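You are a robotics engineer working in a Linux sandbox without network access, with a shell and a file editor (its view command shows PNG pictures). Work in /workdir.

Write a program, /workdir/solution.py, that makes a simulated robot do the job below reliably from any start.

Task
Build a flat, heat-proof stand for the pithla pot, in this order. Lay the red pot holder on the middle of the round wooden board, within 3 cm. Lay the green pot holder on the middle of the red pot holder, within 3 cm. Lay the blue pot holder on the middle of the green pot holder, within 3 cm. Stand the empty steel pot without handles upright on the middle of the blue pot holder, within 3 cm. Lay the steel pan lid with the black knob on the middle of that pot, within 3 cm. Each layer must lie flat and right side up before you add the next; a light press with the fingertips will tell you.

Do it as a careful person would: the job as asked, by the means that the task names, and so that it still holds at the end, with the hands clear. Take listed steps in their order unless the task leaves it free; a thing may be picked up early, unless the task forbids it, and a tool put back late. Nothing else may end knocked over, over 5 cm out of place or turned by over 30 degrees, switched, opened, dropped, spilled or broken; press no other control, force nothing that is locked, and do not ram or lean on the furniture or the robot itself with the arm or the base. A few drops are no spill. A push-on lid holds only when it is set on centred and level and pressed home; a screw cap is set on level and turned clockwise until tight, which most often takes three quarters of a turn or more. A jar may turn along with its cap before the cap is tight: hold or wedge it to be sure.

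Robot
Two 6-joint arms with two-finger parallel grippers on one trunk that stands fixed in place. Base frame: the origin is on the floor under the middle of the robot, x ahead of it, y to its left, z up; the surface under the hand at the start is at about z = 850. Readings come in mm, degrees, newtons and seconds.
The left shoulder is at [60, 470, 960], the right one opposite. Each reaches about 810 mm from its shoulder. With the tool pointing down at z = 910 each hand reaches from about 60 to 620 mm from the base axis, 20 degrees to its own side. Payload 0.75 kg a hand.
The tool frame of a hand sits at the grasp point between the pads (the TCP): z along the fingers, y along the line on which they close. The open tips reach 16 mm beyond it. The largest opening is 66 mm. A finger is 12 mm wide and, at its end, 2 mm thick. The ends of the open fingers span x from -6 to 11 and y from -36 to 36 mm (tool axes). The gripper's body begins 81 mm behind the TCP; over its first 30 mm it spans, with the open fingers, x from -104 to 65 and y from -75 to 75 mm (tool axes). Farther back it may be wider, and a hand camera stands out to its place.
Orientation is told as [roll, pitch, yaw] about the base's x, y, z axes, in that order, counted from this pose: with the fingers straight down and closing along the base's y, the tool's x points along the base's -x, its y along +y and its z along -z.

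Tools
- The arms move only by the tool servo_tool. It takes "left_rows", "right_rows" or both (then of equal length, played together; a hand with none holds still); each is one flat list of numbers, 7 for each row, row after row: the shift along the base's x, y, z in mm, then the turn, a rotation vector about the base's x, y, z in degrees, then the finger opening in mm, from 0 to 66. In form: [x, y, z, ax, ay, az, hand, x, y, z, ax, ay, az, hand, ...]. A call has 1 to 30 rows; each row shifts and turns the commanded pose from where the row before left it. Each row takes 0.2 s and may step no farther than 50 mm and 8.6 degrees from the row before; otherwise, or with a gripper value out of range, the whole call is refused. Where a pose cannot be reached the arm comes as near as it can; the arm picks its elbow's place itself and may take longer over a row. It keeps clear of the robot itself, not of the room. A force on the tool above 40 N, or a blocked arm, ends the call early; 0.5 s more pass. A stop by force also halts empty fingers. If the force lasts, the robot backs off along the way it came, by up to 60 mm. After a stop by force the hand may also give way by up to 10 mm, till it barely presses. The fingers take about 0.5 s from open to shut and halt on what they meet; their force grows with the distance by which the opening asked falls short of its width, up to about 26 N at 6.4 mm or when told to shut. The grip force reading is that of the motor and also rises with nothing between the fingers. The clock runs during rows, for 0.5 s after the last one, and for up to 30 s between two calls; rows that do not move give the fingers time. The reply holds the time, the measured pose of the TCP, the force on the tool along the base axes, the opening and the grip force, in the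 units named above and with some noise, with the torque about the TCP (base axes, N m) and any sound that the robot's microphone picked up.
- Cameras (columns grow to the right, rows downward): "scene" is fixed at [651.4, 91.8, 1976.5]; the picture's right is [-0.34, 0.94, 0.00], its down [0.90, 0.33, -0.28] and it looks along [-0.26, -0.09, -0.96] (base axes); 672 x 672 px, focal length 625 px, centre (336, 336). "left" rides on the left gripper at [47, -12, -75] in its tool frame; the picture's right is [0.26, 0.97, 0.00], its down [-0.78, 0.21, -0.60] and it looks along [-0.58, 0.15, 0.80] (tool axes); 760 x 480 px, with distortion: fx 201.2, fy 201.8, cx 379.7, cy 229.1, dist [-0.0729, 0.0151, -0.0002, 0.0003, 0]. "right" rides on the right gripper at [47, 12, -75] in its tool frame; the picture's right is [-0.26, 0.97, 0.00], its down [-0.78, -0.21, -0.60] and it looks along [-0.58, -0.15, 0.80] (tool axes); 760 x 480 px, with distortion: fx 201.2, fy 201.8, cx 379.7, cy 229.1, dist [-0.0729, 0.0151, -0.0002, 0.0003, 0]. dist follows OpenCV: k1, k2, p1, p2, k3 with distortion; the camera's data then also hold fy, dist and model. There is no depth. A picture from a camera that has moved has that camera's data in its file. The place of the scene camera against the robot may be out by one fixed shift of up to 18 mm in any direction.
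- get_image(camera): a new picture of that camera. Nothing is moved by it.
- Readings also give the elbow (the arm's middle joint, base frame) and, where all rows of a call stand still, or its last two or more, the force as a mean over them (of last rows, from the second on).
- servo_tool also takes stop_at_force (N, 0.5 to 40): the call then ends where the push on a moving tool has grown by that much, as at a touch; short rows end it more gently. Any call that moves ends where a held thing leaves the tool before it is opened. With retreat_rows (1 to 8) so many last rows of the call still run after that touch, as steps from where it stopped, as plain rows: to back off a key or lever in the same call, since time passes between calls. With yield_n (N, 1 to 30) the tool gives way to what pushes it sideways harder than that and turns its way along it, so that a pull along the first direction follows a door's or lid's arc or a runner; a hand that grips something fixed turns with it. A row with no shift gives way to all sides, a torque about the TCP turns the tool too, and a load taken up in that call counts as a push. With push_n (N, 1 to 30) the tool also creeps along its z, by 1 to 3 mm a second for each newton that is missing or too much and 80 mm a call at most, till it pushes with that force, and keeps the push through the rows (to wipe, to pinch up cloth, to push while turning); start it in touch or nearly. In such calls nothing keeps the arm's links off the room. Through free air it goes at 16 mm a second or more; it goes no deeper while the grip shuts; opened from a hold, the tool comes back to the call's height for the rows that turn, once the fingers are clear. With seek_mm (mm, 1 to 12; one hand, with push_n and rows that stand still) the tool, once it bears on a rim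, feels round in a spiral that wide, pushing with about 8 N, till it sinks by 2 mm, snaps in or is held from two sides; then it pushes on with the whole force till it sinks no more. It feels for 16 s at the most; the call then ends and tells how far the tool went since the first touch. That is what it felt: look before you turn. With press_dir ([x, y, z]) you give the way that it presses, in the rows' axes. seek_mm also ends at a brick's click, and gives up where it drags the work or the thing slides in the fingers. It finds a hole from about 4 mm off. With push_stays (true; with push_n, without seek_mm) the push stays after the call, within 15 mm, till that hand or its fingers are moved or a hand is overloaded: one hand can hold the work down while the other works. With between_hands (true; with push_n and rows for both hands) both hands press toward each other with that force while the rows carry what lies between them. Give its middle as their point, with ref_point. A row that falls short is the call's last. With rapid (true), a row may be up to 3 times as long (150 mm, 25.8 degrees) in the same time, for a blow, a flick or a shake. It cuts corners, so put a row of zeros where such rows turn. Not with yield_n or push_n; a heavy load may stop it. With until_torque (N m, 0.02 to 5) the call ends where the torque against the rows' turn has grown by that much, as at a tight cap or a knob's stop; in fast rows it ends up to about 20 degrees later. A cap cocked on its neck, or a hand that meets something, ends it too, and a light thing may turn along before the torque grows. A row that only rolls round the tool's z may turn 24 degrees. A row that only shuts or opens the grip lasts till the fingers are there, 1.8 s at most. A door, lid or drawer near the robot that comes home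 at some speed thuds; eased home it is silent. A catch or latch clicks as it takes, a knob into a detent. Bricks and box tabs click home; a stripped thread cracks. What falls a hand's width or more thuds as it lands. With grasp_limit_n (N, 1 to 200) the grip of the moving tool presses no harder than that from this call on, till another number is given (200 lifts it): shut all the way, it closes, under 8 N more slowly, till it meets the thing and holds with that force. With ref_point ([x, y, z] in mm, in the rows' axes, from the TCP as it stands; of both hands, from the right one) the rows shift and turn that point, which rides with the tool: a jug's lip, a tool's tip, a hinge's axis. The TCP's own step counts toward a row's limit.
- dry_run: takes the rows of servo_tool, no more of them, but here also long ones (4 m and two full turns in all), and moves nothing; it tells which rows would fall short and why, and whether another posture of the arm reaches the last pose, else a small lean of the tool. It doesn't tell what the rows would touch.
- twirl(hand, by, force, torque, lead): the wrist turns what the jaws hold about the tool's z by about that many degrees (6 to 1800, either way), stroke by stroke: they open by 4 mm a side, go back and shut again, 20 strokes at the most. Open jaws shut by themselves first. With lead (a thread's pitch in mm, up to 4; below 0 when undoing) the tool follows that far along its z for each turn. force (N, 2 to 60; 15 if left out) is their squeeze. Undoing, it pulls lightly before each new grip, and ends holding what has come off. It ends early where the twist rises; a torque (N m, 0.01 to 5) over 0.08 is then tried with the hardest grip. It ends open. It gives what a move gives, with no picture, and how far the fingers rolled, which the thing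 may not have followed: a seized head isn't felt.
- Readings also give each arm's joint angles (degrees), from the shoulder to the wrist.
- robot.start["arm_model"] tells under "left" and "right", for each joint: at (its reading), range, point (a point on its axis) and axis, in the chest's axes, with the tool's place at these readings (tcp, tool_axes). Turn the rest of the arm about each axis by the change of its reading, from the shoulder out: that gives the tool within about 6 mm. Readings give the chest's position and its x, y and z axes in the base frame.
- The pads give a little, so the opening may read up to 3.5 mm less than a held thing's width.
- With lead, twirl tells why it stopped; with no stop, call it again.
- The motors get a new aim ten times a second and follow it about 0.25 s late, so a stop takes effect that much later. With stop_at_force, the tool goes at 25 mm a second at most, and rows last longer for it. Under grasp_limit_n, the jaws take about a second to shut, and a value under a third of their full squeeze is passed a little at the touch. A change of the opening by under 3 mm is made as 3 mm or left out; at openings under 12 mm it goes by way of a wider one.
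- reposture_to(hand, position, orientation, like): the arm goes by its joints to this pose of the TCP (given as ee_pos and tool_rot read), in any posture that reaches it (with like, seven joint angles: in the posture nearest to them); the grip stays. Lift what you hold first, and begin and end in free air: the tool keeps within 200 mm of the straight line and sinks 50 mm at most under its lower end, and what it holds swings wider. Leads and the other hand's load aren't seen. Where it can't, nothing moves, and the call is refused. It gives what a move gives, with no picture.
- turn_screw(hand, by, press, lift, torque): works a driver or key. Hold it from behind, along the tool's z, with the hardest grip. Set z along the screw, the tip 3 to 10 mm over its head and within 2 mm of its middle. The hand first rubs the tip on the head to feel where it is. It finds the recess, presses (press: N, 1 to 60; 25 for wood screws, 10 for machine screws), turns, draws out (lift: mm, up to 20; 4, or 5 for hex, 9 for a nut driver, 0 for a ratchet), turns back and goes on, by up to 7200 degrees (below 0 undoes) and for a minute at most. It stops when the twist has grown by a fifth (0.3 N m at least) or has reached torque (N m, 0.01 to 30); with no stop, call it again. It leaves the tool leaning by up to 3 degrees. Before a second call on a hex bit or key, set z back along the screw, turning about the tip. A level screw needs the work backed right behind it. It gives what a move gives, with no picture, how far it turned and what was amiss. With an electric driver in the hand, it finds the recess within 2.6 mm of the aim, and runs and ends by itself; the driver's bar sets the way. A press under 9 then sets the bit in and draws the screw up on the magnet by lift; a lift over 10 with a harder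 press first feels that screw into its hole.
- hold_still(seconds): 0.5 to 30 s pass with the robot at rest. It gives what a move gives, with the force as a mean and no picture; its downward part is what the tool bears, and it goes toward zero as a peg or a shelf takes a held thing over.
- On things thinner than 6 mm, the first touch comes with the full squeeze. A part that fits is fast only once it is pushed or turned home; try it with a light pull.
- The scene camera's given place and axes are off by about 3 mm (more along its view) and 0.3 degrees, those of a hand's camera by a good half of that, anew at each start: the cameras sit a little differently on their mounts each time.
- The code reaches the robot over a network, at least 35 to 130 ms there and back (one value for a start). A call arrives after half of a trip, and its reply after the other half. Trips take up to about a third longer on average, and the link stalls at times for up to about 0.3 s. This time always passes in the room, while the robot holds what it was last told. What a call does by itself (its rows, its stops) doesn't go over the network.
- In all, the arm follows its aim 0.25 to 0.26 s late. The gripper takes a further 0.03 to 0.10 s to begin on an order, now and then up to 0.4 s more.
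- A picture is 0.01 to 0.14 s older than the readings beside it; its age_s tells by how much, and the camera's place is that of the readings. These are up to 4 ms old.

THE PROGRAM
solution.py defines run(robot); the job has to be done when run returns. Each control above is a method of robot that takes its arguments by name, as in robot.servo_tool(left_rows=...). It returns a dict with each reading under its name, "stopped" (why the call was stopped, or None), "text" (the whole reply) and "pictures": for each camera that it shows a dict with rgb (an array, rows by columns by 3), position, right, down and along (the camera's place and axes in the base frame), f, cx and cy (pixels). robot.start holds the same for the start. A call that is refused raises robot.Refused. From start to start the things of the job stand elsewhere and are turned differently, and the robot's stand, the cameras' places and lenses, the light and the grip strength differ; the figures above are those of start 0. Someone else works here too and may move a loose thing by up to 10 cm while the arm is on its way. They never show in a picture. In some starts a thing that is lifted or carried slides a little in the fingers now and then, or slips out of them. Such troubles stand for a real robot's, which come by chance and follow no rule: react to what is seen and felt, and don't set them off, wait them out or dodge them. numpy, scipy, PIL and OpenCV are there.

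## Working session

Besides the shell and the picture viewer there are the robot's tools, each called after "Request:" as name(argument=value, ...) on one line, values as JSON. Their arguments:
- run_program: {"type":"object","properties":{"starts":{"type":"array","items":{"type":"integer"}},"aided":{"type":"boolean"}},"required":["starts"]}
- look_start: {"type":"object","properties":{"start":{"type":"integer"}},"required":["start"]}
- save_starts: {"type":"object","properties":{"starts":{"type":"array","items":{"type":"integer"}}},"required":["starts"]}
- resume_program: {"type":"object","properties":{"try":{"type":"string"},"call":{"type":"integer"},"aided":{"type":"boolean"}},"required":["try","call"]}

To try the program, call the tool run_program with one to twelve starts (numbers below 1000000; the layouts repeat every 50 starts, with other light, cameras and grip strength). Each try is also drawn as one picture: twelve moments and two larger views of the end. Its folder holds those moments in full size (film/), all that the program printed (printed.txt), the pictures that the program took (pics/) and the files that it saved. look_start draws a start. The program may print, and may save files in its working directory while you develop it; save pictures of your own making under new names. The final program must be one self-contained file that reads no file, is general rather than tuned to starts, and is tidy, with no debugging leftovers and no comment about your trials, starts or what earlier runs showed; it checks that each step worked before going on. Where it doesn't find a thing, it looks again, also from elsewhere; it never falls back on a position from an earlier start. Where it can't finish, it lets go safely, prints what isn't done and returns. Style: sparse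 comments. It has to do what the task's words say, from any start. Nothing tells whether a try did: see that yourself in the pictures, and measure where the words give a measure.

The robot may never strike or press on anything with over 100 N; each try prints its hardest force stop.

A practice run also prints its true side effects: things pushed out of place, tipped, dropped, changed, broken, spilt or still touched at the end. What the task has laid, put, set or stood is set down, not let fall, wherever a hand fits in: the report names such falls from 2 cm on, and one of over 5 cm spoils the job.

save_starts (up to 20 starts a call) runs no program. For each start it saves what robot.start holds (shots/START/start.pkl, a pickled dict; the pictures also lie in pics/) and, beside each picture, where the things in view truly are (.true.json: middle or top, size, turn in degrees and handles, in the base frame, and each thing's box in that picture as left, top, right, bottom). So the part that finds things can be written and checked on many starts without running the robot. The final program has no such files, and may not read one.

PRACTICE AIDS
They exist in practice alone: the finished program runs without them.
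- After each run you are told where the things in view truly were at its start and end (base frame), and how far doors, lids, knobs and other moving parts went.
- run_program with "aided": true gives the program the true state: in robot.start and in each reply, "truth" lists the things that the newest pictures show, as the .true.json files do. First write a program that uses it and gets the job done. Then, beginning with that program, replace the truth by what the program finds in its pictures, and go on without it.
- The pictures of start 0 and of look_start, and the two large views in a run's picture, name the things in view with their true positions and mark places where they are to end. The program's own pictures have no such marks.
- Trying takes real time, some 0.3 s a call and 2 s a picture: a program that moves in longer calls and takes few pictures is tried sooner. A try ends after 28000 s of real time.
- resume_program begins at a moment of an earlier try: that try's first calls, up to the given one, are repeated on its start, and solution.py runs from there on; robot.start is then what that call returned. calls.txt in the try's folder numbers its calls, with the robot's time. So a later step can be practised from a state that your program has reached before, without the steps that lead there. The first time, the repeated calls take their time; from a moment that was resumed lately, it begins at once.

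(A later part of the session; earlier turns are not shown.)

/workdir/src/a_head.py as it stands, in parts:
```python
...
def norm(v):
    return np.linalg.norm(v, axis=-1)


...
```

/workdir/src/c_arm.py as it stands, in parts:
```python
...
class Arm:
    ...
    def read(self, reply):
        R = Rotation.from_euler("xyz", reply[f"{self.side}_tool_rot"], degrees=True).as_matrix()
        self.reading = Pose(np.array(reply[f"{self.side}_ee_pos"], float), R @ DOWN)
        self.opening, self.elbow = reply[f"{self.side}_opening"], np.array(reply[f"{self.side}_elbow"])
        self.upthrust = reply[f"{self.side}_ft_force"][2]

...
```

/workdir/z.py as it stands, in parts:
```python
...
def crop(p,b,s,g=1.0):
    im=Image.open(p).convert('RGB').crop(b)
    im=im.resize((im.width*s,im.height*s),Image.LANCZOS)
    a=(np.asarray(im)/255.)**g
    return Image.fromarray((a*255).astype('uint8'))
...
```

```bash
cd /workdir && awk '/\[321\]/{f=1} f' runs/020_start54/log.txt | cut -c1-200 | sed -n 1,175p
```

```text
  [321] PIC 57 scene truth [321.0, -88.0, 894.0] yaw 27.0 tilt 0 z [850.0, 938.0]
  => survey rou[364.9 130.5 861. ]0 red[360.8 125.  878. ]76 gre[365.7 122.5 888.5]105 blu[368.2 134.9 899. ]-119 ste[316. -82. 938.]-1 pan[588.3 354.6 851. ]-11 off [  6.8   5.4  12.6 223.1 514.6]
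LAY steel pot
CHOOSE steel pot
  => choose steel left cost 2 lean 12 camx 0.9 stack [365.5 129.9 991.5]
TAKE steel pot
  [322] l p [273.  -21.3 996.7] lead [-1.6 -0.2 -4.9] [ 0.4  0.2 -0.1] op 55.5 f [ 1.  -1.8  7.1] [537.3  73.1  86. ] 
SIGHT steel pot
  [323] PIC 58 left truth [321.0, -88.0, 894.0] yaw 27.0 tilt 0 z [850.0, 938.0]
  => sight bias [-2.  13.2  7.7] twist [-2.6  1.7  2.9]
  [324] l p [277.5 -26.8 955.4] lead [-1.6 -0.6 -3.4] [0.6 0.2 0. ] op 55.5 f [ 1.9 -2.5  6.6] [529.1  67.5  85.9] 
SIGHT steel pot
  [325] PIC 59 left truth [321.0, -88.0, 894.0] yaw 27.0 tilt 0 z [850.0, 938.0]
  => sight bias [-1.9 13.4  7.5] twist [-2.4  1.7  2.8]
  [326] l p [279.6 -31.2 936.5] lead [-1.6 -0.6 -3.3] [0.4 0.1 0.2] op 55.5 f [ 1.3 -1.5  6.6] [528.9  65.9  85.8] 
SIGHT steel pot
  [327] PIC 60 left truth [321.0, -88.0, 894.0] yaw 27.0 tilt 0 z [850.0, 938.0]
  => sight bias [-2.  13.4  7.4] twist [-2.5  1.6  2.8]
  [328] l p [282.1 -35.3 913.9] lead [-1.6 -0.8 -3.9] [ 0.2 -0.  -0.1] op 55.5 f [ 0.8 -1.   5.7] [527.1  63.2  85.2] 
  [329] l p [282.4 -34.5 910.4] lead [-1.9 -1.6 -0.4] [-0.   0.1 -0.2] op 5.6 f [-5.3 13.6 -0.3] [525.9  62.7  85. ] 
  [330] l p [280.9 -32.5 928.2] lead [-0.4 -3.6 16.8] [-1.8 -0.5 -0.4] op 5.6 f [-4.5 10.9 -8.5] [535.4  68.4  85. ] 
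  [331] l p [281.2 -36.2 934.9] lead [ 0.8 -1.9 27.3] [-2.8 -1.1 -0. ] op 5.6 f [ -0.8   2.3 -10.3] [538.3  68.8  85.6] 
MEASURE_HOLD
  [332] PIC 61 left truth [319.0, -89.0, 921.0] yaw 27.0 tilt 3 z [873.0, 969.0]
  => measure_hold hold [  2.8  70.  -11. ] lean [-2.3 -0.8  0. ] pose [313.9 -80.1 965.7] op 5.6
  [333] PIC 62 scene truth [319.0, -89.0, 921.0] yaw 27.0 tilt 3 z [873.0, 969.0]
CARRY
  [334] l p [ 336.9  125.6 1031.9] lead [-3.   5.9 14.1] [-1.3 -1.2 -0. ] op 6.5 f [ 11.9 -16.    4.3] [487.3  76.4 114.8] 
  [335] l p [ 345.8  179.5 1029.8] lead [-0.8  7.9  5.2] [ 0.2 -1.1  0.6] op 6.8 f [  8.4 -13.8   4.2] [459.1  74.6 125.3] 
MEASURE_HOLD
  [336] PIC 63 left truth [353.0, 143.0, 951.0] yaw 15.0 tilt 31 z [865.0, 1036.0]
  => measure_hold hold [  2.8  70.  -11. ] lean [-1.4 -0.2  0. ] pose [ 362.6  128.2 1059.5] op 6.8
ALIGN
  [337] l p [ 344.7  184.7 1007.4] lead [  2.5   4.8 -10.7] [1.8 0.1 1.2] op 8.7 f [-0.6 -2.9 13.5] [440.   69.1 125.5] 
  [338] l p [347.5 183.2 992.8] lead [  2.9   3.2 -12.1] [1.9 0.7 1. ] op 9.9 f [-11.2   8.2  12. ] [439.7  68.5 124.3] 
  [339] PIC 64 scene truth [374.0, 129.0, 935.0] yaw 17.0 tilt 12 z [870.0, 1001.0]
  [340] l p [343.6 191.4 989.9] lead [ -2.3   8.9 -10.6] [2.2 0.8 0.6] op 10.5 f [  7.6 -10.9  18. ] [431.5  67.8 125. ] 
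  [341] l p [337.2 199.  986.8] lead [-1.1  7.  -7.5] [1.9 0.3 0.2] op 11.2 f [ 6.3 -9.6 15.5] [424.3  67.9 125.1] 
  [342] PIC 65 scene truth [369.0, 137.0, 946.0] yaw 18.0 tilt 10 z [886.0, 1006.0]
  [343] l p [340.2 195.2 988.2] lead [ 2.7  1.9 -4.3] [ 1.2 -0.1  0.3] op 10.5 f [-8.1  6.6  1.7] [429.6  68.5 125.3] 
  [344] l p [343.9 190.  988.9] lead [ 2.8  2.  -5. ] [ 0.8 -0.3  0.2] op 9.9 f [-8.7  6.1  2.8] [434.1  68.5 125. ] 
  [345] PIC 66 scene truth [374.0, 133.0, 939.0] yaw 18.0 tilt 11 z [875.0, 1002.0]
  => align bias [7.1 0.2 7.4]
SET_DOWN
  [346] l p [344.2 189.9 988. ] lead [ -2.6   6.9 -11.6] [1.8 0.5 0.3] op 9.6 f [ 7.6 -9.3 18.7] [428.8  66.3 125.5] 
  [347] l p [339.  194.  985.5] lead [-2.7  7.7 -9.1] [2.2 0.6 0.4] op 9.9 f [ 7.8 -9.5 13.2] [424.4  66.6 125.4] 
  [348] l p [338.  195.2 984.9] lead [ -1.8   6.9 -10.7] [2.1 0.5 0.3] op 9.9 f [ 7.4 -9.3 15.3] [423.4  66.7 125.2] 
  [349] l p [337.9 196.  984.7] lead [ -1.7   6.1 -12.6] [2.1 0.6 0.3] op 9.9 f [ 6.7 -8.6 18.6] [422.4  66.4 125.3] 
  [350] l p [338.5 196.1 983.6] lead [ -2.3   6.  -13.7] [2.2 0.8 0.1] op 9.9 f [ 5.3 -6.5 19.6] [421.4  66.  125.1] 
  [351] l p [339.  195.9 983.2] lead [ -2.7   5.6 -15.5] [2.3 0.9 0.2] op 9.6 f [ 3.1 -4.6 15.7] [421.2  65.8 125.2] 
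  [352] l p [338.9 196.2 980.8] lead [ -2.6   5.3 -15.3] [2.3 1.1 0.2] op 8.4 f [ 2.8 -4.5 21.7] [419.3  65.1 125.3] 
  [353] l p [339.2 196.1 980.7] lead [ -2.9   4.7 -17.4] [2.4 1.2 0.1] op 8.4 f [ 2.2 -1.8 24.9] [419.   64.9 125.2] 
  [354] l p [340.  195.6 980.8] lead [ -3.7   5.2 -19.7] [2.6 1.3 0.2] op 8.4 f [ 4.8 -8.1 26.4] [419.2  64.7 125.4] 
  [355] l p [340.4 195.1 980.6] lead [ -4.1   5.7 -21.7] [2.7 1.6 0.1] op 8.4 f [ 1.7 -4.8 29.6] [418.7  64.4 125.2] 
  [356] l p [338.7 196.5 980.4] lead [ -2.4   4.3 -11.6] [2.2 1.  0.3] op 8.7 f [-7.9  6.8  5.8] [419.1  65.1 125.3] 
  [357] l p [338.2 195.8 981.5] lead [ 0.5  0.7 -1.1] [ 0.3 -0.5  0.1] op 8.4 f [-8.3  6.5 -3.3] [420.5  65.7 125.8] 
LET_GO
  [358] l p [338.7 195.8 981.8] lead [ 0.   0.7 -1.4] [ 0.4 -0.4  0.2] op 56.1 f [-5.   3.6 -0.5] [420.6  65.6 125.9] 
  [359] l p [ 337.5  204.4 1038.7] lead [-2.2  1.5 12.3] [-0.6 -1.7 -0.1] op 56.1 f [ 0.4 -2.1 -7.2] [452.8  78.2 126.6] 
SURVEY
  [360] l p [ 117.4  245.3 1062.4] lead [-4.5  4.5  0.2] [-1.4  0.7  0. ] op 56.1 f [  3.4 -12.5   5.1] [380.1  90.5  -0.8] 
  [361] PIC 67 scene truth [373.0, 132.0, 937.0] yaw 15.0 tilt 14 z [867.0, 1006.0]
  => survey rou[364.9 130.5 861. ]0 red[360.8 125.  878. ]76 gre[365.7 122.5 888.5]105 blu[368.2 134.9 899. ]-119 ste[368.1 129.7 991.5]0 pan[588.3 354.6 851. ]-3 off [  6.8   5.4  12.6   7.1 314.7]
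PRESS steel pot
  [362] l p [ 321.3  167.2 1061.3] lead [ 0.9 -0.6 -1. ] [-1.3  0.4  0.5] op 66.0 f [-9.7  9.8 -5.6] [497.   90.7   0.8] 
SIGHT steel pot
  [363] PIC 68 left truth [373.0, 132.0, 937.0] yaw 15.0 tilt 14 z [867.0, 1006.0]
  => sight bias [17.6 -8.6  4.8] twist [-5.9  2.1  3. ]
  [364] l p [ 309.9  184.3 1015.7] lead [-3.3  3.2  5.9] [-2.1 -1.   0. ] op 66.0 f [ 11.5 -12.9   4.2] [455.6  81.9  -1.7] 
  [365] l p [ 305.2  188.7 1015.1] lead [-2.8  2.7  6.5] [-2.1 -0.9 -0.1] op 66.0 f [ 10.7 -12.2   4.5] [445.8  79.8  -2.3] 
  [366] l p [ 305.4  188.4 1014.2] lead [-2.7  2.7  5.1] [-2.1 -0.9 -0. ] op 66.0 f [  8.9 -12.5   4.6] [445.2  79.6  -2.3] 
  [367] l p [ 305.1  188.5 1012.6] lead [-2.4  2.6  4.4] [-2.1 -0.7 -0. ] op 66.0 f [  9.7 -10.3   3.3] [443.8  79.1  -2.5] 
  [368] l p [ 305.1  188.7 1010.1] lead [-2.1  2.2  4.6] [-2.  -0.6 -0. ] op 66.0 f [  8.4 -10.7   4.1] [441.9  78.6  -2.5] 
  [369] l p [ 305.2  188.4 1008.7] lead [-1.9  2.2  3.7] [-1.9 -0.5  0.1] op 66.0 f [ 7.7 -9.6  4.7] [440.8  78.1  -2.5] 
  [370] l p [ 305.1  188.3 1007.8] lead [-1.5  2.2  2.3] [-1.9 -0.5  0.1] op 66.0 f [ 7.2 -8.6  4. ] [440.3  77.9  -2.5] 
  [371] l p [ 305.5  188.1 1005.9] lead [-1.9  2.4  1.9] [-1.7 -0.3  0.2] op 66.0 f [ 6.3 -8.5  5. ] [438.9  77.3  -2.5] 
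  [372] l p [ 305.3  188.3 1004.4] lead [-1.6  2.2  1.1] [-1.6 -0.3  0.2] op 66.0 f [ 5.8 -8.3  5.3] [437.6  76.9  -2.5] 
  [373] l p [ 305.5  188.4 1002.4] lead [-1.6  2.   0.8] [-1.6 -0.2  0.2] op 66.0 f [ 4.6 -7.3  5.5] [436.2  76.4  -2.6] 
  [374] l p [ 305.3  188.4 1000.1] lead [-1.3  1.9  0.8] [-1.6 -0.2  0.2] op 66.0 f [ 5.5 -7.6  5.4] [434.8  76.   -2.6] 
  [375] l p [305.2 188.7 998.5] lead [-1.   1.4  0.1] [-1.5 -0.2  0.2] op 66.0 f [ 3.8 -6.8  4.3] [433.4  75.6  -2.7] 
  [376] l p [305.6 188.6 997.1] lead [-1.1  1.3 -0.8] [-1.3 -0.   0.2] op 66.0 f [ 3.3 -5.8  4.9] [432.3  75.1  -2.7] 
  [377] l p [305.4 188.6 994.8] lead [-0.9  1.  -0.8] [-1.2  0.  -0. ] op 66.0 f [ 4.4 -4.3  5.3] [430.7  74.6  -3. ] 
  [378] l p [305.6 188.3 994.1] lead [-0.9  1.1 -2.4] [-1.1  0.2 -0. ] op 66.0 f [ 1.9 -4.2  5.7] [430.   74.2  -3. ] 
  [379] l p [305.2 188.9 991.7] lead [-0.5  0.5 -2.3] [-1.2  0.1  0.1] op 66.0 f [ 2.7 -3.9  6.1] [428.4  73.8  -3. ] 
  [380] l p [306.  188.4 991.6] lead [-1.   0.6 -4.5] [-0.9  0.3 -0. ] op 66.0 f [ 1.  -1.5  6.2] [428.2  73.5  -3.1] 
  [381] l p [306.1 188.1 990.6] lead [-1.1  0.9 -5.9] [-0.9  0.3 -0. ] op 66.0 f [ 1.8 -0.5  6.8] [427.6  73.2  -3.1] 
  [382] l p [306.4 187.8 988.4] lead [-1.6  1.2 -6. ] [-0.8  0.4 -0. ] op 66.0 f [1.  0.  7.9] [426.5  72.7  -3.2] 
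  [383] l p [305.9 188.4 986. ] lead [-1.5  0.8 -5.9] [-0.9  0.3 -0. ] op 66.0 f [ 1.6 -0.8  7.7] [424.9  72.4  -3.2] 
  [384] l p [305.8 188.4 984.1] lead [-1.5  0.7 -6.3] [-0.8  0.4 -0. ] op 66.0 f [ 1.3 -0.5  6.2] [423.5  71.9  -3.3] 
  [385] l p [306.1 188.1 981.9] lead [-1.8  0.8 -6.4] [-0.8  0.4 -0. ] op 66.0 f [ 1.3 -0.1  6.6] [422.7  71.5  -3.3] 
  [386] l p [305.9 188.3 978.9] lead [-1.8  0.6 -5.7] [-0.8  0.4 -0. ] op 66.0 f [ 0.3 -1.1  6.9] [420.9  70.9  -3.4] 
  [387] l p [305.8 188.2 977.3] lead [-1.8  0.7 -6.4] [-0.8  0.4 -0. ] op 66.0 f [ 0.6 -0.4  5.9] [420.1  70.6  -3.5] 
  [388] l p [305.9 188.3 975.2] lead [-1.9  0.5 -6.6] [-0.8  0.4 -0. ] op 66.0 f [1.5 0.  6.9] [419.   70.3  -3.5] 
  [389] l p [306.3 188.1 973. ] lead [-2.4  0.6 -6.7] [-0.8  0.4 -0. ] op 66.0 f [ 0.5 -0.2  7. ] [418.3  69.9  -3.5] 
  [390] l p [305.4 188.  969.4] lead [-1.8  0.8 -5.4] [-0.9  0.3 -0. ] op 66.0 f [ 1.9 -1.2  7.1] [416.4  69.3  -3.7] 
  [391] l p [ 307.6  187.5 1047.6] lead [-1.9  0.6  5.1] [-1.7 -0.3 -0.2] op 66.0 f [-4.6  4.8 -6.5] [471.   87.7  -1.7] 
  => press steel felt nan top 992
LAY steel pot
  [392] l p [ 105.7  255.3 1066.2] lead [-3.3  3.3 -1. ] [-0.9  0.8 -0.3] op 66.0 f [  2.4 -12.2   3.6] [373.9  91.5  -6.5] 
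CHOOSE steel pot
  => choose steel left cost 0 lean 12 camx -0.5 stack [365.5 129.9 991.5]
TAKE steel pot
  [393] l p [ 278.8   92.3 1046.9] lead [-0.9  0.9 -4.2] [-0.8  0.5  0. ] op 56.1 f [ 0.2 -0.9  7. ] [512.4  89.9  -5.7] 
SIGHT steel pot
  [394] PIC 69 left truth [373.0, 132.0, 937.0] yaw 15.0 tilt 14 z [867.0, 1006.0]
  => sight bias [ 5.3 28.5 19.7] twist [-8.2 -7.1 -1.6]
  [395] l p [297.   52.5 982.8] lead [-2.5 -1.4  0.9] [-0.9  0.3  0.5] op 56.1 f [-6.5 21.9 -5.8] [555.7 100.2  -8.6] 
SIGHT steel pot
  [396] PIC 70 left truth [373.0, 132.0, 937.0] yaw 15.0 tilt 14 z [867.0, 1006.0]
TROUBLE sight the steel pot is not where it was
TROUBLE take the steel pot is not where it was
TROUBLE lay the steel pot is not where it was
RECOVER
LET_GO
  [397] l p [ 286.1   42.5 1049. ] lead [-2.9 -0.8  1.5] [-0.9  0.4 -0.2] op 56.1 f [ -8.3  27.5 -11. ] [591.  117.   -3.1] 
SURVEY
  [398] l p [ 124.8  245.7 1072.1] lead [-4.8  4.3 -2.1] [-1.2  0.8 -0.4] op 56.1 f [  3.7 -12.1   6.1] [391.6  93.3  -0.2] 
  [399] PIC 71 scene truth [373.0, 132.0, 937.0] yaw 15.0 tilt 14 z [867.0, 1006.0]
  => survey rou[364.9 130.5 861. ]0 red[360.8 125.  878. ]76 gre[365.7 122.5 888.5]105 blu[368.2 134.9 899. ]-119 ste[367.9 129.8 991.5]-0 pan[588.2 354.5 851. ]0 off [  6.8   5.4  12.6   7.1 314.7]
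PRESS steel pot
  [400] l p [ 322.4  168.5 1061.3] lead [-0.4 -1.8 -1. ] [-1.4  0.2 -0. ] op 66.0 f [-8.4 11.4 -6. ] [497.4  91.    0.6] 
SIGHT steel pot
  [401] PIC 72 left truth [373.0, 132.0, 937.0] yaw 15.0 tilt 14 z [867.0, 1006.0]
  => sight bias [18.5 -6.5  5.9] twist [-6.8  2.4  2.9]
  [402] l p [ 308.6  182.6 1013.5] lead [-4.4  1.7  7. ] [-2.3 -0.8 -0.4] op 66.0 f [ 10.3 -13.5   3.4] [453.8  81.2  -2.9] 
  [403] l p [ 305.3  186.4 1021.5] lead [-5.1  1.4  7.1] [-2.3 -0.7 -0.4] op 66.0 f [ 11.1 -13.3   3.6] [449.6  80.7  -3. ] 
  [404] l p [ 304.1  186.4 1020.1] lead [-4.2  1.3  6.2] [-2.2 -0.6 -0.2] op 66.0 f [ 10.9 -13.4   3.4] [447.9  80.3  -3. ] 
  [405] l p [ 304.   186.5 1017.8] lead [-3.8  1.1  6.2] [-2.2 -0.6 -0.1] op 66.0 f [  8.8 -12.9   4. ] [446.4  79.8  -2.9] 
  [406] l p [ 304.1  186.2 1016.6] lead [-3.6  1.2  5.1] [-2.1 -0.5 -0.1] op 66.0 f [  8.8 -11.6   3.9] [445.4  79.4  -3. ] 
  [407] l p [ 303.9  186.4 1014.1] lead [-3.2  0.9  5.2] [-2.1 -0.5 -0.1] op 66.0 f [  9.3 -11.9   4.2] [443.7  78.9  -3.1] 
  [408] l p [ 303.6  186.8 1011.9] lead [-2.5  0.4  5.1] [-2.1 -0.5 -0.1] op 66.0 f [  9.  -11.6   4.3] [442.1  78.5  -3.1] 
  [409] l p [ 303.6  186.6 1010.5] lead [-2.   0.3  4.2] [-1.9 -0.3 -0.1] op 66.0 f [  8.4 -10.9   4.4] [440.8  78.   -3.2] 
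  [410] l p [ 304.2  185.9 1010.1] lead [-2.1  0.7  2.3] [-1.7 -0.2 -0.1] op 66.0 f [ 5.2 -8.4  5.2] [440.8  77.7  -3.3] 
  [411] l p [ 304.2  185.9 1008.6] lead [-2.1  0.7  1.5] [-1.6 -0.1 -0. ] op 66.0 f [ 5.  -8.6  4.8] [439.3  77.2  -3.2] 
  [412] l p [ 304.5  185.9 1007.6] lead [-2.2  0.8  0.2] [-1.5 -0.  -0. ] op 66.0 f [ 4.9 -8.7  4.5] [438.6  76.9  -3.2] 
  [413] l p [ 304.5  186.  1005.6] lead [-2.1  0.9 -0.1] [-1.4  0.   0.1] op 66.0 f [ 3.9 -7.9  5.6] [437.1  76.4  -3.2] 
  [414] l p [ 304.1  186.6 1003. ] lead [-1.7  0.3  0.2] [-1.5 -0.  -0.1] op 66.0 f [ 5.5 -7.9  4. ] [435.4  76.   -3.4] 
  [415] l p [ 304.1  186.4 1002. ] lead [-1.4  0.3 -1.1] [-1.4  0.  -0. ] op 66.0 f [ 3.4 -6.7  5.7] [434.6  75.7  -3.4] 
  [416] l p [ 304.7  185.9 1000.5] lead [-1.7  0.6 -1.9] [-1.2  0.2 -0. ] op 66.0 f [ 3.  -5.9  5.6] [433.5  75.1  -3.4] 
  [417] l p [304.4 186.1 999.2] lead [-1.5  0.6 -2.9] [-1.2  0.2 -0. ] op 66.0 f [ 2.8 -4.8  5.9] [432.5  74.9  -3.5] 
  [418] l p [304.8 185.8 998.5] lead [-1.8  0.9 -4.5] [-1.   0.3 -0. ] op 66.0 f [ 1.7 -4.2  6.4] [432.   74.5  -3.5] 
  [419] l p [304.6 185.9 996.2] lead [-1.6  0.8 -4.5] [-1.   0.4  0.1] op 66.0 f [ 1.2 -2.6  6. ] [430.2  74.   -3.5] 
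  [420] l p [305.  185.9 994.1] lead [-2.   0.9 -4.7] [-0.9  0.5  0.1] op 66.0 f [ 0.2 -2.   6.9] [429.   73.5  -3.5] 
  [421] l p [304.4 186.3 992.3] lead [-1.6  0.6 -5.2] [-0.9  0.5  0.1] op 66.0 f [ 0.7 -1.7  5.8] [427.4  73.1  -3.6] 
  [422] l p [304.9 186.  991. ] lead [-1.9  0.8 -6.2] [-0.7  0.6  0.1] op 66.0 f [-0.4 -1.7  5.9] [426.6  72.6  -3.6] 
  [423] l p [305.  185.7 988.6] lead [-2.2  1.2 -6.1] [-0.7  0.6  0.1] op 66.0 f [ 1.3 -1.3  6.6] [425.5  72.2  -3.7] 
  [424] l p [304.7 186.7 986.2] lead [-2.1  0.4 -6. ] [-0.7  0.6  0.1] op 66.0 f [ 0.4 -0.2  7.7] [423.4  71.7  -3.7] 
  [425] l p [304.4 187.  984. ] lead [-1.8 -0.2 -6.1] [-0.8  0.5 -0.1] op 66.0 f [ 0.9 -2.   7.1] [422.3  71.4  -4. ] 
  [426] l p [304.4 186.9 981.7] lead [-1.7 -0.5 -6.1] [-0.7  0.6 -0.1] op 66.0 f [ 0.1 -0.8  6.8] [420.8  70.9  -4.1] 
  [427] l p [304.3 186.8 979.3] lead [-1.5 -0.8 -6.1] [-0.7  0.6 -0.1] op 66.0 f [ 1.4 -1.   7. ] [419.6  70.5  -4.2] 
  [428] l p [305.2 185.7 977.3] lead [-2.2 -0.1 -6.4] [-0.7  0.6 -0.1] op 66.0 f [ 1.9 -0.8  6.2] [419.8  70.2  -4.2] 
  [429] l p [304.8 185.3 975.4] lead [-2.1  0.5 -6.8] [-0.6  0.6 -0.2] op 66.0 f [ 1.1 -1.1  7. ] [418.6  69.7  -4.4] 
  [430] l p [304.2 185.6 972.9] lead [-1.6  0.7 -6.6] [-0.7  0.5 -0.1] op 66.0 f [ 0.3 -2.   6.1] [417.1  69.3  -4.4] 
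  [431] l p [303.9 186.5 970.2] lead [-1.1  0.  -6.2] [-0.7  0.5 -0.1] op 66.0 f [ 1.2 -1.9  6.1] [415.   68.8  -4.4] 
  [432] l p [ 305.9  186.9 1044.7] lead [-1.3 -0.8  6.9] [-1.6 -0.3  0.1] op 66.0 f [-4.7  5.2 -7.2] [467.7  86.8  -2.3] 
  => press steel felt nan top 992
LAY steel pot
  [433] l p [ 105.6  252.2 1066.2] lead [-4.1  4.3 -2.1] [-1.2  0.9  0.1] op 66.0 f [  2.7 -11.8   2.9] [375.7  91.6  -7.1] 
CHOOSE steel pot
  => choose steel left cost 0 lean 12 camx -0.3 stack [365.5 129.9 991.5]
TAKE steel pot
  [434] l p [ 266.7  112.4 1048.4] lead [ 0.7 -0.1 -6.8] [-0.2  0.5  0.4] op 56.1 f [-1.1 -1.2  6.9] [482.   83.7   7.9] 
SIGHT steel pot
  [435] PIC 73 left truth [373.0, 132.0, 937.0] yaw 15.0 tilt 14 z [867.0, 1006.0]
  => sight bias [ 6.1 28.1 19.9] twist [-7.9 -7.4  1.6]
  [436] l p [286.5  77.7 986.2] lead [-0.1 -2.  -1.2] [-0.4  0.5 -0. ] op 56.1 f [-5.  17.8 -5.2] [520.8  91.8   7.9] 
SIGHT steel pot
  [437] PIC 74 left truth [373.0, 132.0, 937.0] yaw 15.0 tilt 14 z [867.0, 1006.0]
  => sight bias [ 2.  17.6 26.2] twist [-7.2 -7.6  1.2]
TROUBLE take the steel pot has been moved
TROUBLE lay the steel pot has been moved
RECOVER
LET_GO
  [438] l p [ 271.9   70.2 1053.4] lead [-1.3 -0.9  0.4] [-0.6  0.5 -0.1] op 56.1 f [-6.1 21.  -8.7] [554.6 105.5  11.1] 
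SURVEY
```

View /workdir/runs/020_start54/film.png

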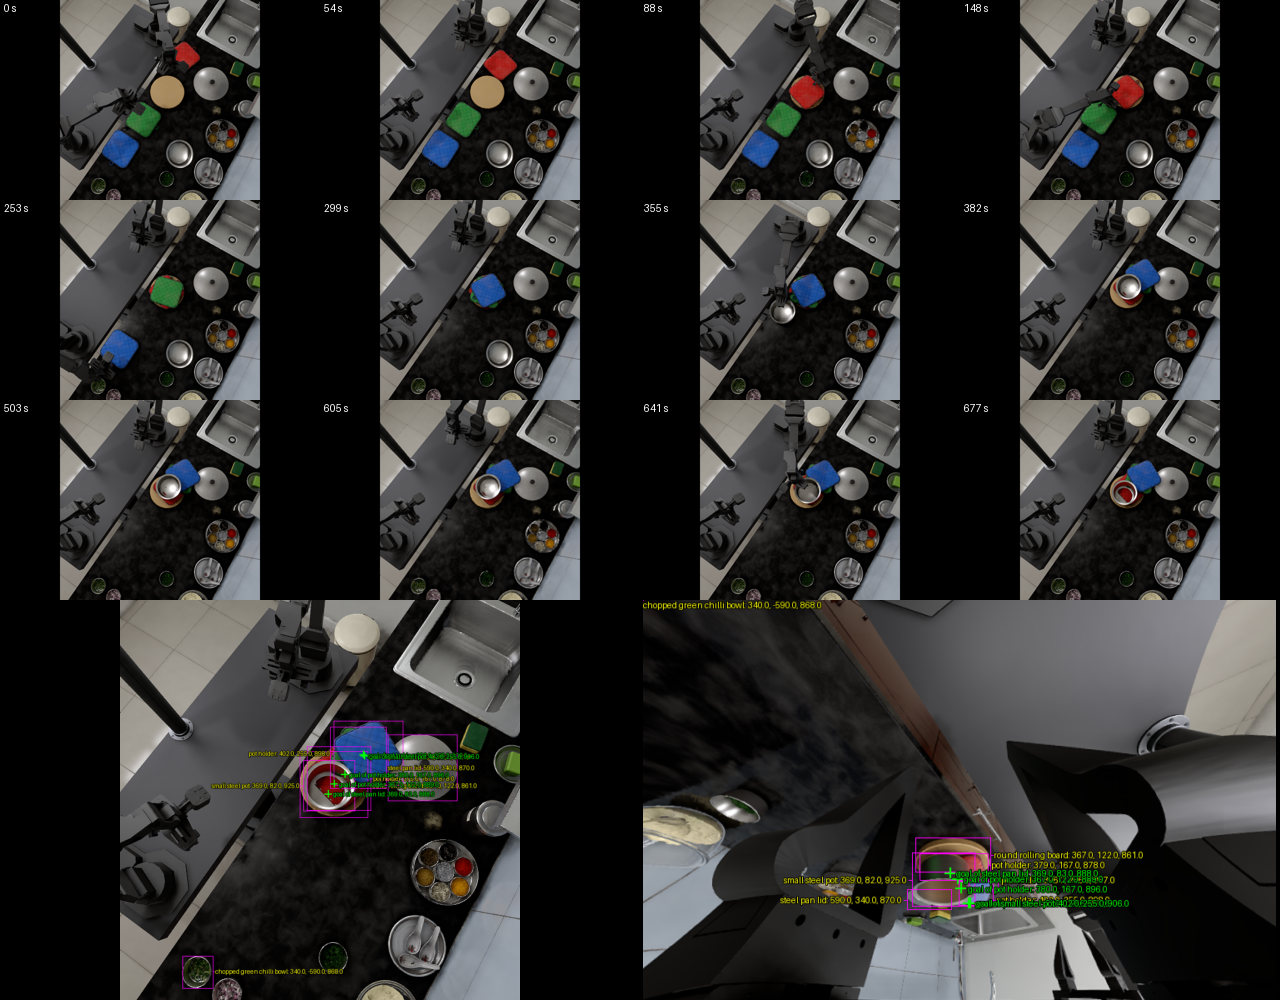

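```bash
cd /workdir && ls runs/020_start54/pics | grep png | sed -n 58,72p | tr '\n' ' '; python3 - <<'E'
from PIL import Image
import glob
P=sorted(p for p in glob.glob('/workdir/runs/020_start54/pics/*.png') if '/000' not in p)
a,b=Image.open(P[60]),Image.open(P[62])
im=Image.new('RGB',(1520,480+500));im.paste(a,(0,0));im.paste(b,(760,0))
for i,k in enumerate((61,63,66)):
    im.paste(Image.open(P[k]).crop((230,170,530,470)).resize((500,500)),(500*i,480))
im.save('/tmp/a.png')
E
sed -n '/^ *33[0-6]/p' runs/020_start54/calls.txt | cut -c1-900
```

```text
327_scene.png 329_scene.png 352_scene.png 354_left.png 356_left.png 358_left.png 363_left.png 364_scene.png 367_left.png 370_scene.png 373_scene.png 376_scene.png 392_scene.png 394_left.png 426_left.png 330 353.4 s servo_tool
331 354.3 s servo_tool
332 354.4 s get_image
333 354.8 s get_image
334 357.6 s servo_tool
335 358.8 s servo_tool
336 358.8 s get_image
```

View /tmp/a.png

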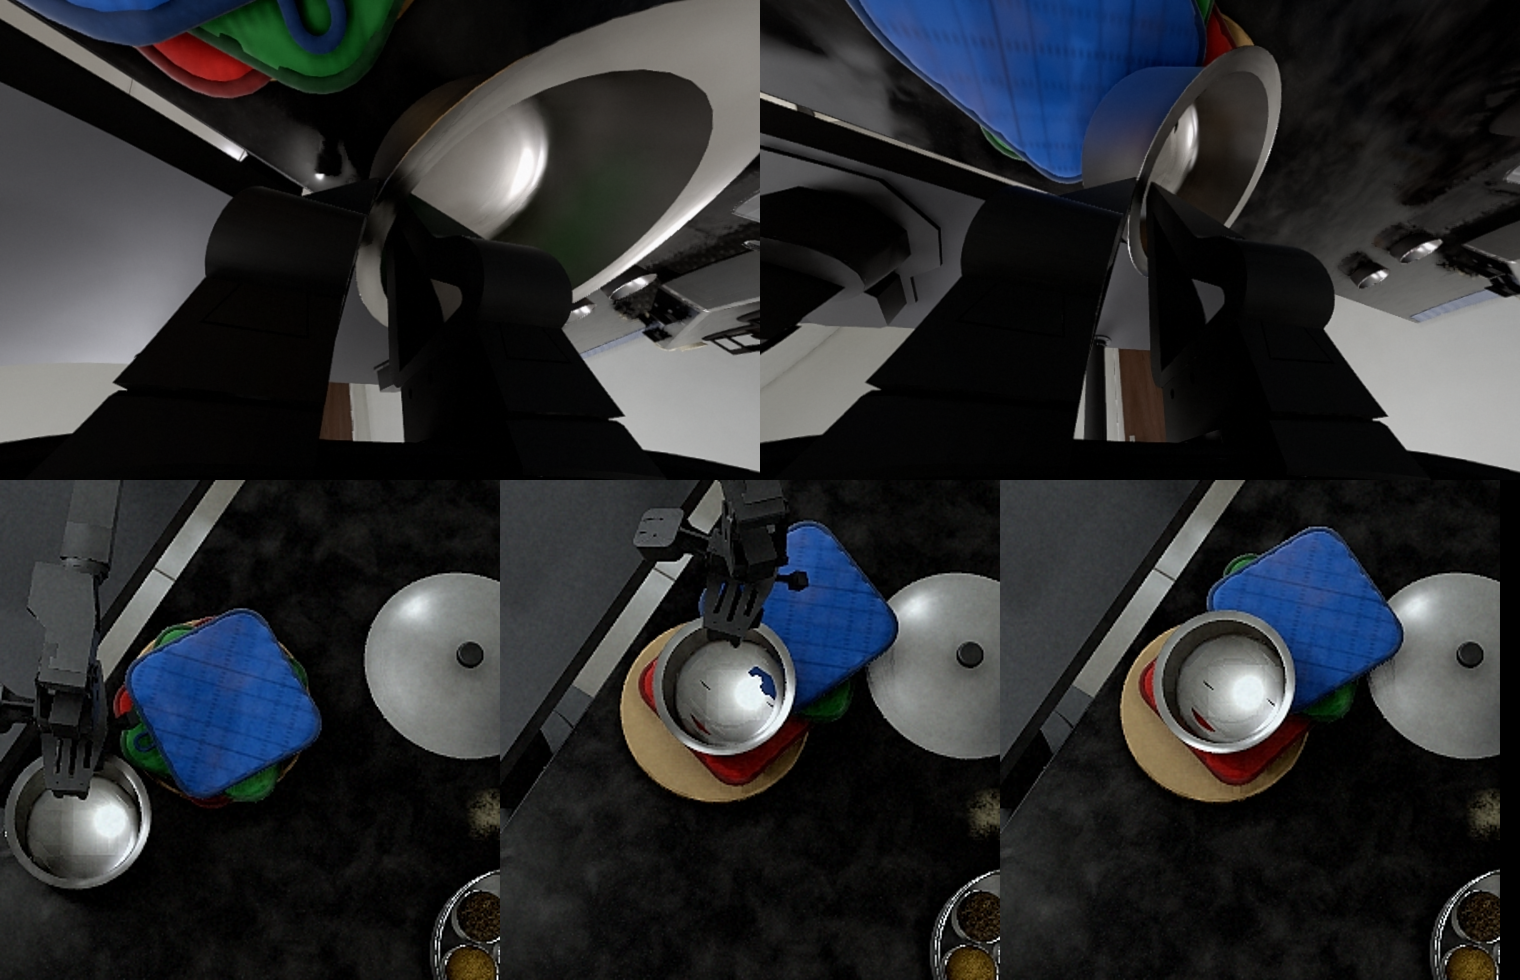

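```bash
cd /workdir && cat > dev/st11.py <<'E'
import re,glob,sys,numpy as np
np.set_printoptions(precision=0,suppress=True,linewidth=200)
n={}
for f in sorted(sum([glob.glob(f'/workdir/runs/{p}*/log.txt') for p in sys.argv[1:]],[])):
    t=open(f).read()
    for blk in t.split('\nLAY ')[1:]:
        name=blk.split('\n')[0];blk=blk.split('\nSURVEY')[0]
        ms=re.findall(r'MEASURE_HOLD\n\s+\[(\d+)\] PIC \d+ \w+ truth \[(.*?)\] yaw \S+ tilt (\d+).*\n\s+=> measure_hold hold \[(.*?)\] lean \[(.*?)\] pose \[(.*?)\] op (\S+)',blk)
        if len(ms)<2: continue
        k=name.split()[-1];n[k]=n.get(k,0)+1
        H=[np.array(m[3].split(),float) for m in ms];T=[int(m[2]) for m in ms];op=[float(m[6]) for m in ms]
        dz=[float(m[1].split(',')[2])-float(m[5].split()[2])+{'pot':44,'lid':-19,'holder':0}[k] for m in ms]
        if np.linalg.norm(H[1]-H[0])>4 or max(T)>9 or abs(op[1]-op[0])>0.45 or max(np.abs(dz))>14:
            print(f.split('/')[-2],name[:9],ms[0][0],'dhold',H[1]-H[0],'tilt',T,'op',op,'dz',np.array(dz))
print(n)
E
python3 dev/st11.py 014 015 016 017 020
```

```text
014_start1 steel pot 329 dhold [2. 3. 3.] tilt [2, 1] op [5.5, 5.5] dz [1. 6.]
014_start12 pan lid 335 dhold [ 6. -0. -2.] tilt [1, 1] op [30.9, 30.9] dz [-2. -3.]
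014_start5 steel pot 293 dhold [-0. -3.  3.] tilt [3, 3] op [5.9, 5.9] dz [-3. -2.]
015_start17 steel pot 254 dhold [1. 2. 6.] tilt [3, 4, 3] op [5.9, 5.9, 5.9] dz [-1. -1. -2.]
015_start17 steel pot 438 dhold [-0.  3.  7.] tilt [2, 4] op [5.9, 6.3] dz [-0. -0.]
015_start18 steel pot 349 dhold [-1. -4. -1.] tilt [0, 1] op [6.3, 6.3] dz [2. 3.]
015_start20 steel pot 284 dhold [-4. -1. -2.] tilt [4, 1] op [7.0, 6.7] dz [-1. -1.]
015_start22 blue pot  169 dhold [-5. -2. 16.] tilt [1, 10] op [17.2, 17.2] dz [-0.  3.]
016_start16 green pot 104 dhold [2. 4. 1.] tilt [1, 2] op [17.4, 17.2] dz [1. 2.]
016_start17 steel pot 343 dhold [0. 0. 0.] tilt [2, 8] op [7.9, 6.9] dz [ -0. -12.]
016_start22 blue pot  176 dhold [-1. -0.  5.] tilt [1, 4] op [16.9, 16.9] dz [0. 1.]
016_start22 steel pot 270 dhold [2. 6. 5.] tilt [3, 0] op [6.0, 6.0] dz [-0.  5.]
016_start25 blue pot  240 dhold [0. 1. 6.] tilt [0, 3] op [17.1, 17.1] dz [1. 0.]
016_start25 blue pot  299 dhold [-1. -1.  9.] tilt [0, 5] op [17.1, 17.1] dz [2. 2.]
016_start25 steel pot 407 dhold [2. 4. 3.] tilt [3, 0] op [5.9, 5.9] dz [1. 5.]
016_start32 green pot 110 dhold [-1.  6.  0.] tilt [0, 3] op [17.3, 17.3] dz [-1.  4.]
016_start32 blue pot  185 dhold [-7.  5.  1.] tilt [1, 1] op [15.3, 15.1] dz [-0.  3.]
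016_start33 steel pot 381 dhold [-1. -3. -2.] tilt [1, 0] op [5.0, 5.0] dz [2. 1.]
016_start37 steel pot 273 dhold [-9. -0. -0.] tilt [5, 2] op [6.9, 6.9] dz [-1.  1.]
016_start37 pan lid 337 dhold [1. 2. 5.] tilt [1, 6] op [30.9, 30.9] dz [ 0. -2.]
016_start9 steel pot 311 dhold [-8. -6. -7.] tilt [6, 6] op [7.3, 7.3] dz [ 6. -6.]
017_start26 green pot 107 dhold [-3.  4. -1.] tilt [1, 5] op [17.1, 17.1] dz [0. 4.]
017_start27 steel pot 220 dhold [ 1. -1. -9.] tilt [4, 5] op [6.2, 5.1] dz [-1.  0.]
017_start32 pan lid 278 dhold [ 4. -1. -1.] tilt [1, 1] op [30.8, 30.8] dz [-0. -1.]
017_start34 blue pot  234 dhold [-2.  0.  5.] tilt [0, 6] op [17.1, 17.1] dz [-0.  1.]
017_start34 steel pot 332 dhold [2. 4. 1.] tilt [0, 0] op [4.5, 4.3] dz [1. 2.]
017_start36 red pot h 44 dhold [1. 1. 6.] tilt [0, 3] op [17.1, 17.1] dz [0. 0.]
017_start36 blue pot  174 dhold [-1. -0.  7.] tilt [3, 4] op [17.1, 17.1] dz [0. 0.]
020_start50 green pot 106 dhold [-5. -2.  0.] tilt [1, 5] op [17.2, 17.2] dz [1. 6.]
020_start51 red pot h 38 dhold [-1. -2.  5.] tilt [0, 2] op [17.1, 17.1] dz [ 1. -1.]
020_start51 steel pot 355 dhold [-0. -2. -4.] tilt [4, 2] op [5.5, 5.1] dz [1. 3.]
020_start52 green pot 113 dhold [-3.  5. -1.] tilt [1, 4] op [17.1, 17.1] dz [-0.  4.]
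020_start53 steel pot 273 dhold [ 6.  2. -1.] tilt [4, 4] op [7.0, 7.0] dz [4. 2.]
020_start54 steel pot 332 dhold [0. 0. 0.] tilt [3, 31] op [5.6, 6.8] dz [ -1. -64.]
020_start54 steel pot 531 dhold [0. 0. 0.] tilt [11, 10] op [5.3, 5.3] dz [-12. -10.]
020_start54 steel pot 627 dhold [2. 4. 4.] tilt [7, 4, 8] op [5.6, 5.3, 5.0] dz [-21. -22.   2.]
020_start57 red pot h 70 dhold [-0.  0.  0.] tilt [7, 8] op [15.5, 15.5] dz [11. 21.]
020_start64 blue pot  163 dhold [-1.  0. 14.] tilt [1, 7] op [17.0, 17.0] dz [0. 0.]
{'holder': 230, 'pot': 96, 'lid': 58}
```

```bash
cd /workdir && for s in 53 55 56; do echo == $s; grep -m1 -B12 "TROUBLE sight" runs/020_start$s/log.txt | grep -v "^SIGHT" | cut -c1-170; done; echo; for s in 51 53 57; do echo == $s; grep "=> survey" runs/020_start$s/log.txt | tail -1 | cut -c1-220; done; echo; awk '/\[44\]/{f=1} f' runs/020_start57/log.txt | grep -E "PIC|=>|TROUBLE|op 1[0-9]" | cut -c1-190 | sed -n 1,42p
```

```text
== 53
LAY red pot holder
CHOOSE red pot holder
  => choose red p left cost 1 lean 0 camx -1.0 stack [368.7 215.8 878. ]
TAKE red pot holder
  [20] l p [352.1 422.4 944. ] lead [ 7.1 -2.1 -4.5] [ 0.7 -1.5 -0.3] op 44.5 f [-12.5   2.6  -2.8] [363.7  72.2  70.3] 
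  [21] PIC 4 left truth [353.0, 475.0, 856.0] yaw -178.0 tilt 0 z [850.0, 862.0]
  => sight bias [-2.  -8.9 -3.2] twist [ 0.5 -1.4  1.3]
  [22] l p [361.9 382.7 917.1] lead [ 1.6 -4.4 -7.4] [ 0.3 -0.8 -0.4] op 44.5 f [2.7 0.2 6.7] [354.1  62.2  72.5] 
  [23] l p [358.3 379.3 914.4] lead [-0.3 -3.2 -4.7] [ 0.3 -0.7 -0.2] op 44.5 f [ 5.1 -1.   3.1] [352.1  62.1  72.7] 
  [24] PIC 5 left truth [374.0, 544.0, 856.0] yaw -179.0 tilt 0 z [850.0, 862.0]
TROUBLE sight the red pot holder is not where it was
== 55
LAY red pot holder
CHOOSE red pot holder
  => choose red p left cost 0 lean 0 camx -1.0 stack [376.2 115.  878. ]
TAKE red pot holder
  [21] l p [353.  491.5 946.7] lead [ 6.  -2.6 -4. ] [-0.1  0.3  0.4] op 44.2 f [-10.6  -2.5  -0.5] [365.3  73.7 -57. ] 
  [22] PIC 4 left truth [336.0, 423.0, 856.0] yaw -19.0 tilt 0 z [850.0, 862.0]
  => sight bias [ 5.7  6.4 -6.7] twist [ 0.3 -2.1  1.3]
  [23] l p [373.5 511.2 922.3] lead [ 1.6 -3.8 -8.6] [ 0.2  0.8 -0.1] op 44.2 f [1.  1.  6.6] [360.4  64.1 -62.1] 
  [24] l p [369.7 509.1 917.2] lead [ 1.  -2.8 -3.5] [-0.1  0.6 -0. ] op 44.2 f [6.5 1.7 2.7] [356.3  63.6 -62.6] 
  [25] PIC 5 left truth [348.0, 358.0, 856.0] yaw -19.0 tilt 0 z [850.0, 862.0]
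TROUBLE sight the red pot holder is not where it was
== 56
LAY red pot holder
CHOOSE red pot holder
  => choose red p left cost 1 lean 0 camx -1.0 stack [356.9 123.1 878. ]
TAKE red pot holder
  [18] l p [371.4 408.7 943.2] lead [ 4.4 -1.8 -3. ] [ 0.7 -0.1  0.1] op 44.2 f [-13.7   1.2  -1.6] [394.3  77.  -13.6] 
  [19] PIC 4 left truth [313.0, 393.0, 856.0] yaw -82.0 tilt 0 z [850.0, 862.0]
  => sight bias [-7.2 11.5 -1.8] twist [ 1.   0.2 -0.5]
  [20] l p [410.  406.  919.7] lead [ 0.4 -2.8 -9.9] [ 0.8  0.6 -0.1] op 44.2 f [2.4 0.7 6.8] [387.2  62.5 -18.3] 
  [21] l p [406.6 404.3 911.6] lead [-0.2 -2.  -8.7] [0.5 0.8 0.1] op 44.2 f [2.9 1.3 6.3] [382.6  61.4 -18.7] 
  [22] PIC 5 left truth [353.0, 351.0, 856.0] yaw -82.0 tilt 0 z [850.0, 862.0]
TROUBLE sight the red pot holder is not where it was

== 51
  => survey rou[368.6 168.2 861. ]0 red[367.3 175.1 878. ]75 gre[369.7 177.2 888.5]135 blu[375.5 175.5 899. ]102 ste[371.4 181.1 991.5]4 pan[371.3 183.3 992.5]-18 off [17.8  8.4 11.3  6.9  2.1]
== 53
  => survey rou[368.6 210.2 861. ]0 red[366.6 215.7 878. ]-90 gre[359.7 208.2 888.5]179 blu[360.1 209.5 899. ]-147 ste[357.7 204.5 991.5]3 pan[355.6 205.9 992.5]-11 off [ 6.1 18.6  5.5  7.1  2.5]
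== 57
  => survey rou[361.7 116.2 861. ]-0 red[367.6 119.1 878. ]32 gre[377.9 118.7 888.5]88 blu[380.3 131.5 899. ]-123 ste[374.6 116.8 991.5]0 pan[372.5 118.7 992.5]-3 off [17.8 10.3 13.  15.7  2.8]

  [44] PIC 9 scene truth [356.0, 315.0, 866.0] yaw -97.0 tilt 8 z [848.0, 884.0]
  => survey rou[361.7 116.2 861. ]-0 red[333.9 315.9 856. ]-7 gre[ 329.8 -126.2  856. ]-0 blu[ 400.1 -387.8  856. ]179 ste[ 620.9 -163.8  938. ]-1 pan[585.8 337.7 851. ]0 off [201.6 442.1 27
  => choose red p left cost 1 lean 0 camx -1.0 stack [356.8 113.4 878. ]
  [46] PIC 10 left truth [356.0, 315.0, 866.0] yaw -97.0 tilt 8 z [848.0, 884.0]
  => sight bias [-10.9 -12.5 -15.5] twist [4.9 2.2 1.7]
  [48] PIC 11 left truth [356.0, 315.0, 866.0] yaw -97.0 tilt 8 z [848.0, 884.0]
  => sight bias [-11.7 -10.7 -12.7] twist [5.  1.7 1.6]
  [50] PIC 12 left truth [356.0, 315.0, 866.0] yaw -97.0 tilt 8 z [848.0, 884.0]
  => sight bias [-11.2  -7.1 -11. ] twist [5.1 1.4 1.8]
  [52] PIC 13 left truth [356.0, 315.0, 866.0] yaw -97.0 tilt 8 z [848.0, 884.0]
  => sight bias [-11.3  -6.5 -11.4] twist [5.1 1.4 1.8]
  [67] l p [446.2 312.5 866.1] lead [-2.8 -1.6 -3.9] [ 0.5  0.4 -0. ] op 15.5 f [12.7 -1.9  3.6] [428.2  58.3  -7.9] 
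  [68] l p [438.6 313.1 886.4] lead [ 4.8 -2.2 10.8] [ 0.1 -1.8  0. ] op 15.5 f [-0.4  1.8 -9.5] [434.7  64.1  -8.3] 
  [69] l p [447.1 311.4 900.8] lead [ 3.9 -1.1 11.1] [ 0.  -1.9 -0.1] op 15.5 f [-0.2  0.5 -8.7] [440.8  64.8  -8.9] 
  [70] PIC 14 left truth [355.0, 319.0, 901.0] yaw -95.0 tilt 7 z [883.0, 919.0]
  => measure_hold hold [103.4  -3.6   1.9] lean [ 1.3 -0.4  0. ] pose [332.7 313.5 889.8] op 15.5
  [71] PIC 15 scene truth [355.0, 319.0, 901.0] yaw -95.0 tilt 7 z [883.0, 919.0]
  [72] l p [461.5 170.7 958.3] lead [ 0.4 -0.7 -1.9] [-0.   0.4  0.1] op 15.5 f [-15.7  10.5  -4.8] [528.   79.2 -59.1] 
  [73] PIC 16 left truth [380.0, 127.0, 965.0] yaw -61.0 tilt 8 z [941.0, 989.0]
  => measure_hold hold [103.2  -3.4   2.3] lean [ 0.1 -2.1  0. ] pose [360.2 113.7 944.3] op 15.5
  [74] l p [456.6 170.7 921.9] lead [ 1.4  0.  -7.2] [-0.2  0.9  0.1] op 15.5 f [ 2.2 -2.2  5.1] [517.   75.  -58.9] 
  [75] PIC 17 scene truth [376.0, 126.0, 931.0] yaw -60.0 tilt 8 z [906.0, 956.0]
  => align bias [-18.8  -7.6 -11.4]
  [76] l p [463.  173.6 902.8] lead [ 3.6 -1.1 -3.3] [-0.2  0.6 -0.3] op 15.5 f [-10.8   7.3  -0.8] [516.9  73.5 -58. ] 
  [77] l p [463.5 173.2 898.2] lead [ 4.2 -1.2 -1.6] [-0.4  0.3 -0.4] op 15.5 f [-15.6  10.6  -1.6] [517.5  73.4 -58. ] 
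  [78] l p [464.5 173.9 895. ] lead [ 4.  -2.3 -1.3] [-0.6 -0.1 -0.4] op 15.5 f [-15.8   9.5  -0.4] [518.3  73.5 -57.9] 
  [79] l p [465.2 173.6 893. ] lead [ 3.7 -2.7 -2.2] [-0.5 -0.  -0.4] op 15.5 f [-13.9   8.2   0.3] [518.2  73.2 -57.8] 
  [80] l p [466.4 172.6 891.1] lead [ 2.5 -2.3 -3.2] [-0.5  0.1 -0.4] op 15.5 f [-8.9  5.9  1.7] [518.8  72.9 -57.8] 
  [81] l p [467.7 171.7 889. ] lead [ 0.6 -1.4 -4. ] [-0.3  0.4 -0.5] op 15.5 f [-3.7  3.   4.2] [518.5  72.3 -57.9] 
  [82] l p [468.1 171.6 887.4] lead [-1.1 -0.9 -5.3] [-0.1  0.6 -0.5] op 15.5 f [ 5.8 -2.4  7.8] [517.7  71.8 -57.8] 
  [83] l p [468.1 171.6 887.2] lead [-2.5 -0.5 -8. ] [-0.   0.8 -0.6] op 15.5 f [14.1 -7.6 13.6] [516.9  71.4 -57.7] 
  [84] l p [467.9 171.7 887.3] lead [-2.3 -0.6 -0.9] [-0.   0.8 -0.6] op 15.5 f [ 0.7 -0.3  0.8] [516.7  71.4 -57.7] 
  [88] PIC 18 scene truth [385.0, 129.0, 878.0] yaw -58.0 tilt 0 z [872.0, 884.0]
  => survey rou[361.7 116.2 861. ]-0 red[367.8 118.6 878. ]32 gre[ 329.9 -126.2  856. ]-0 blu[ 400.1 -387.8  856. ]179 ste[ 620.9 -163.7  938. ]-2 pan[585.8 337.7 851. ]0 off [ 17.8 253.4 27
  [89] l p [379.4 121.6 954. ] lead [ 2.1  0.1 -3.8] [ 0.6 -1.   0.1] op 11.6 f [-9.7  9.5  0.4] [514.1  80.8   2.1] 
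  [90] PIC 19 left truth [385.0, 129.0, 878.0] yaw -58.0 tilt 0 z [872.0, 884.0]
  => sight bias [-4.7 -2.2  0.3] twist [-4.3 -0.7  1.7]
  [91] l p [376.5 120.3 921.7] lead [-1.8  0.6 -7.3] [ 1.1 -0.6 -0.2] op 11.6 f [ 3.2 -2.3  4.7] [498.2  73.8  -0.1] 
  [92] l p [373.7 121.1 920. ] lead [-3.   0.3 -5.6] [ 1.1 -0.3 -0.2] op 11.6 f [-1.5  3.7  1.7] [497.3  74.1  -0.1] 
  [93] l p [372.3 122.  918.6] lead [-2.2 -0.7 -7. ] [ 0.8 -0.6 -0.1] op 11.6 f [ 2.9 -2.9  6. ] [496.6  74.2  -0.1] 
  [94] l p [371.3 120.8 916.3] lead [-1.1 -0.1 -7.4] [ 0.8 -0.6 -0. ] op 11.6 f [ 1.8 -1.3  5.5] [496.1  73.9  -0.2] 
  [95] l p [371.4 120.5 913.1] lead [-0.6  0.2 -7. ] [ 0.8 -0.6 -0. ] op 11.6 f [ 2.9 -2.   6.2] [495.4  73.4  -0.3] 
```

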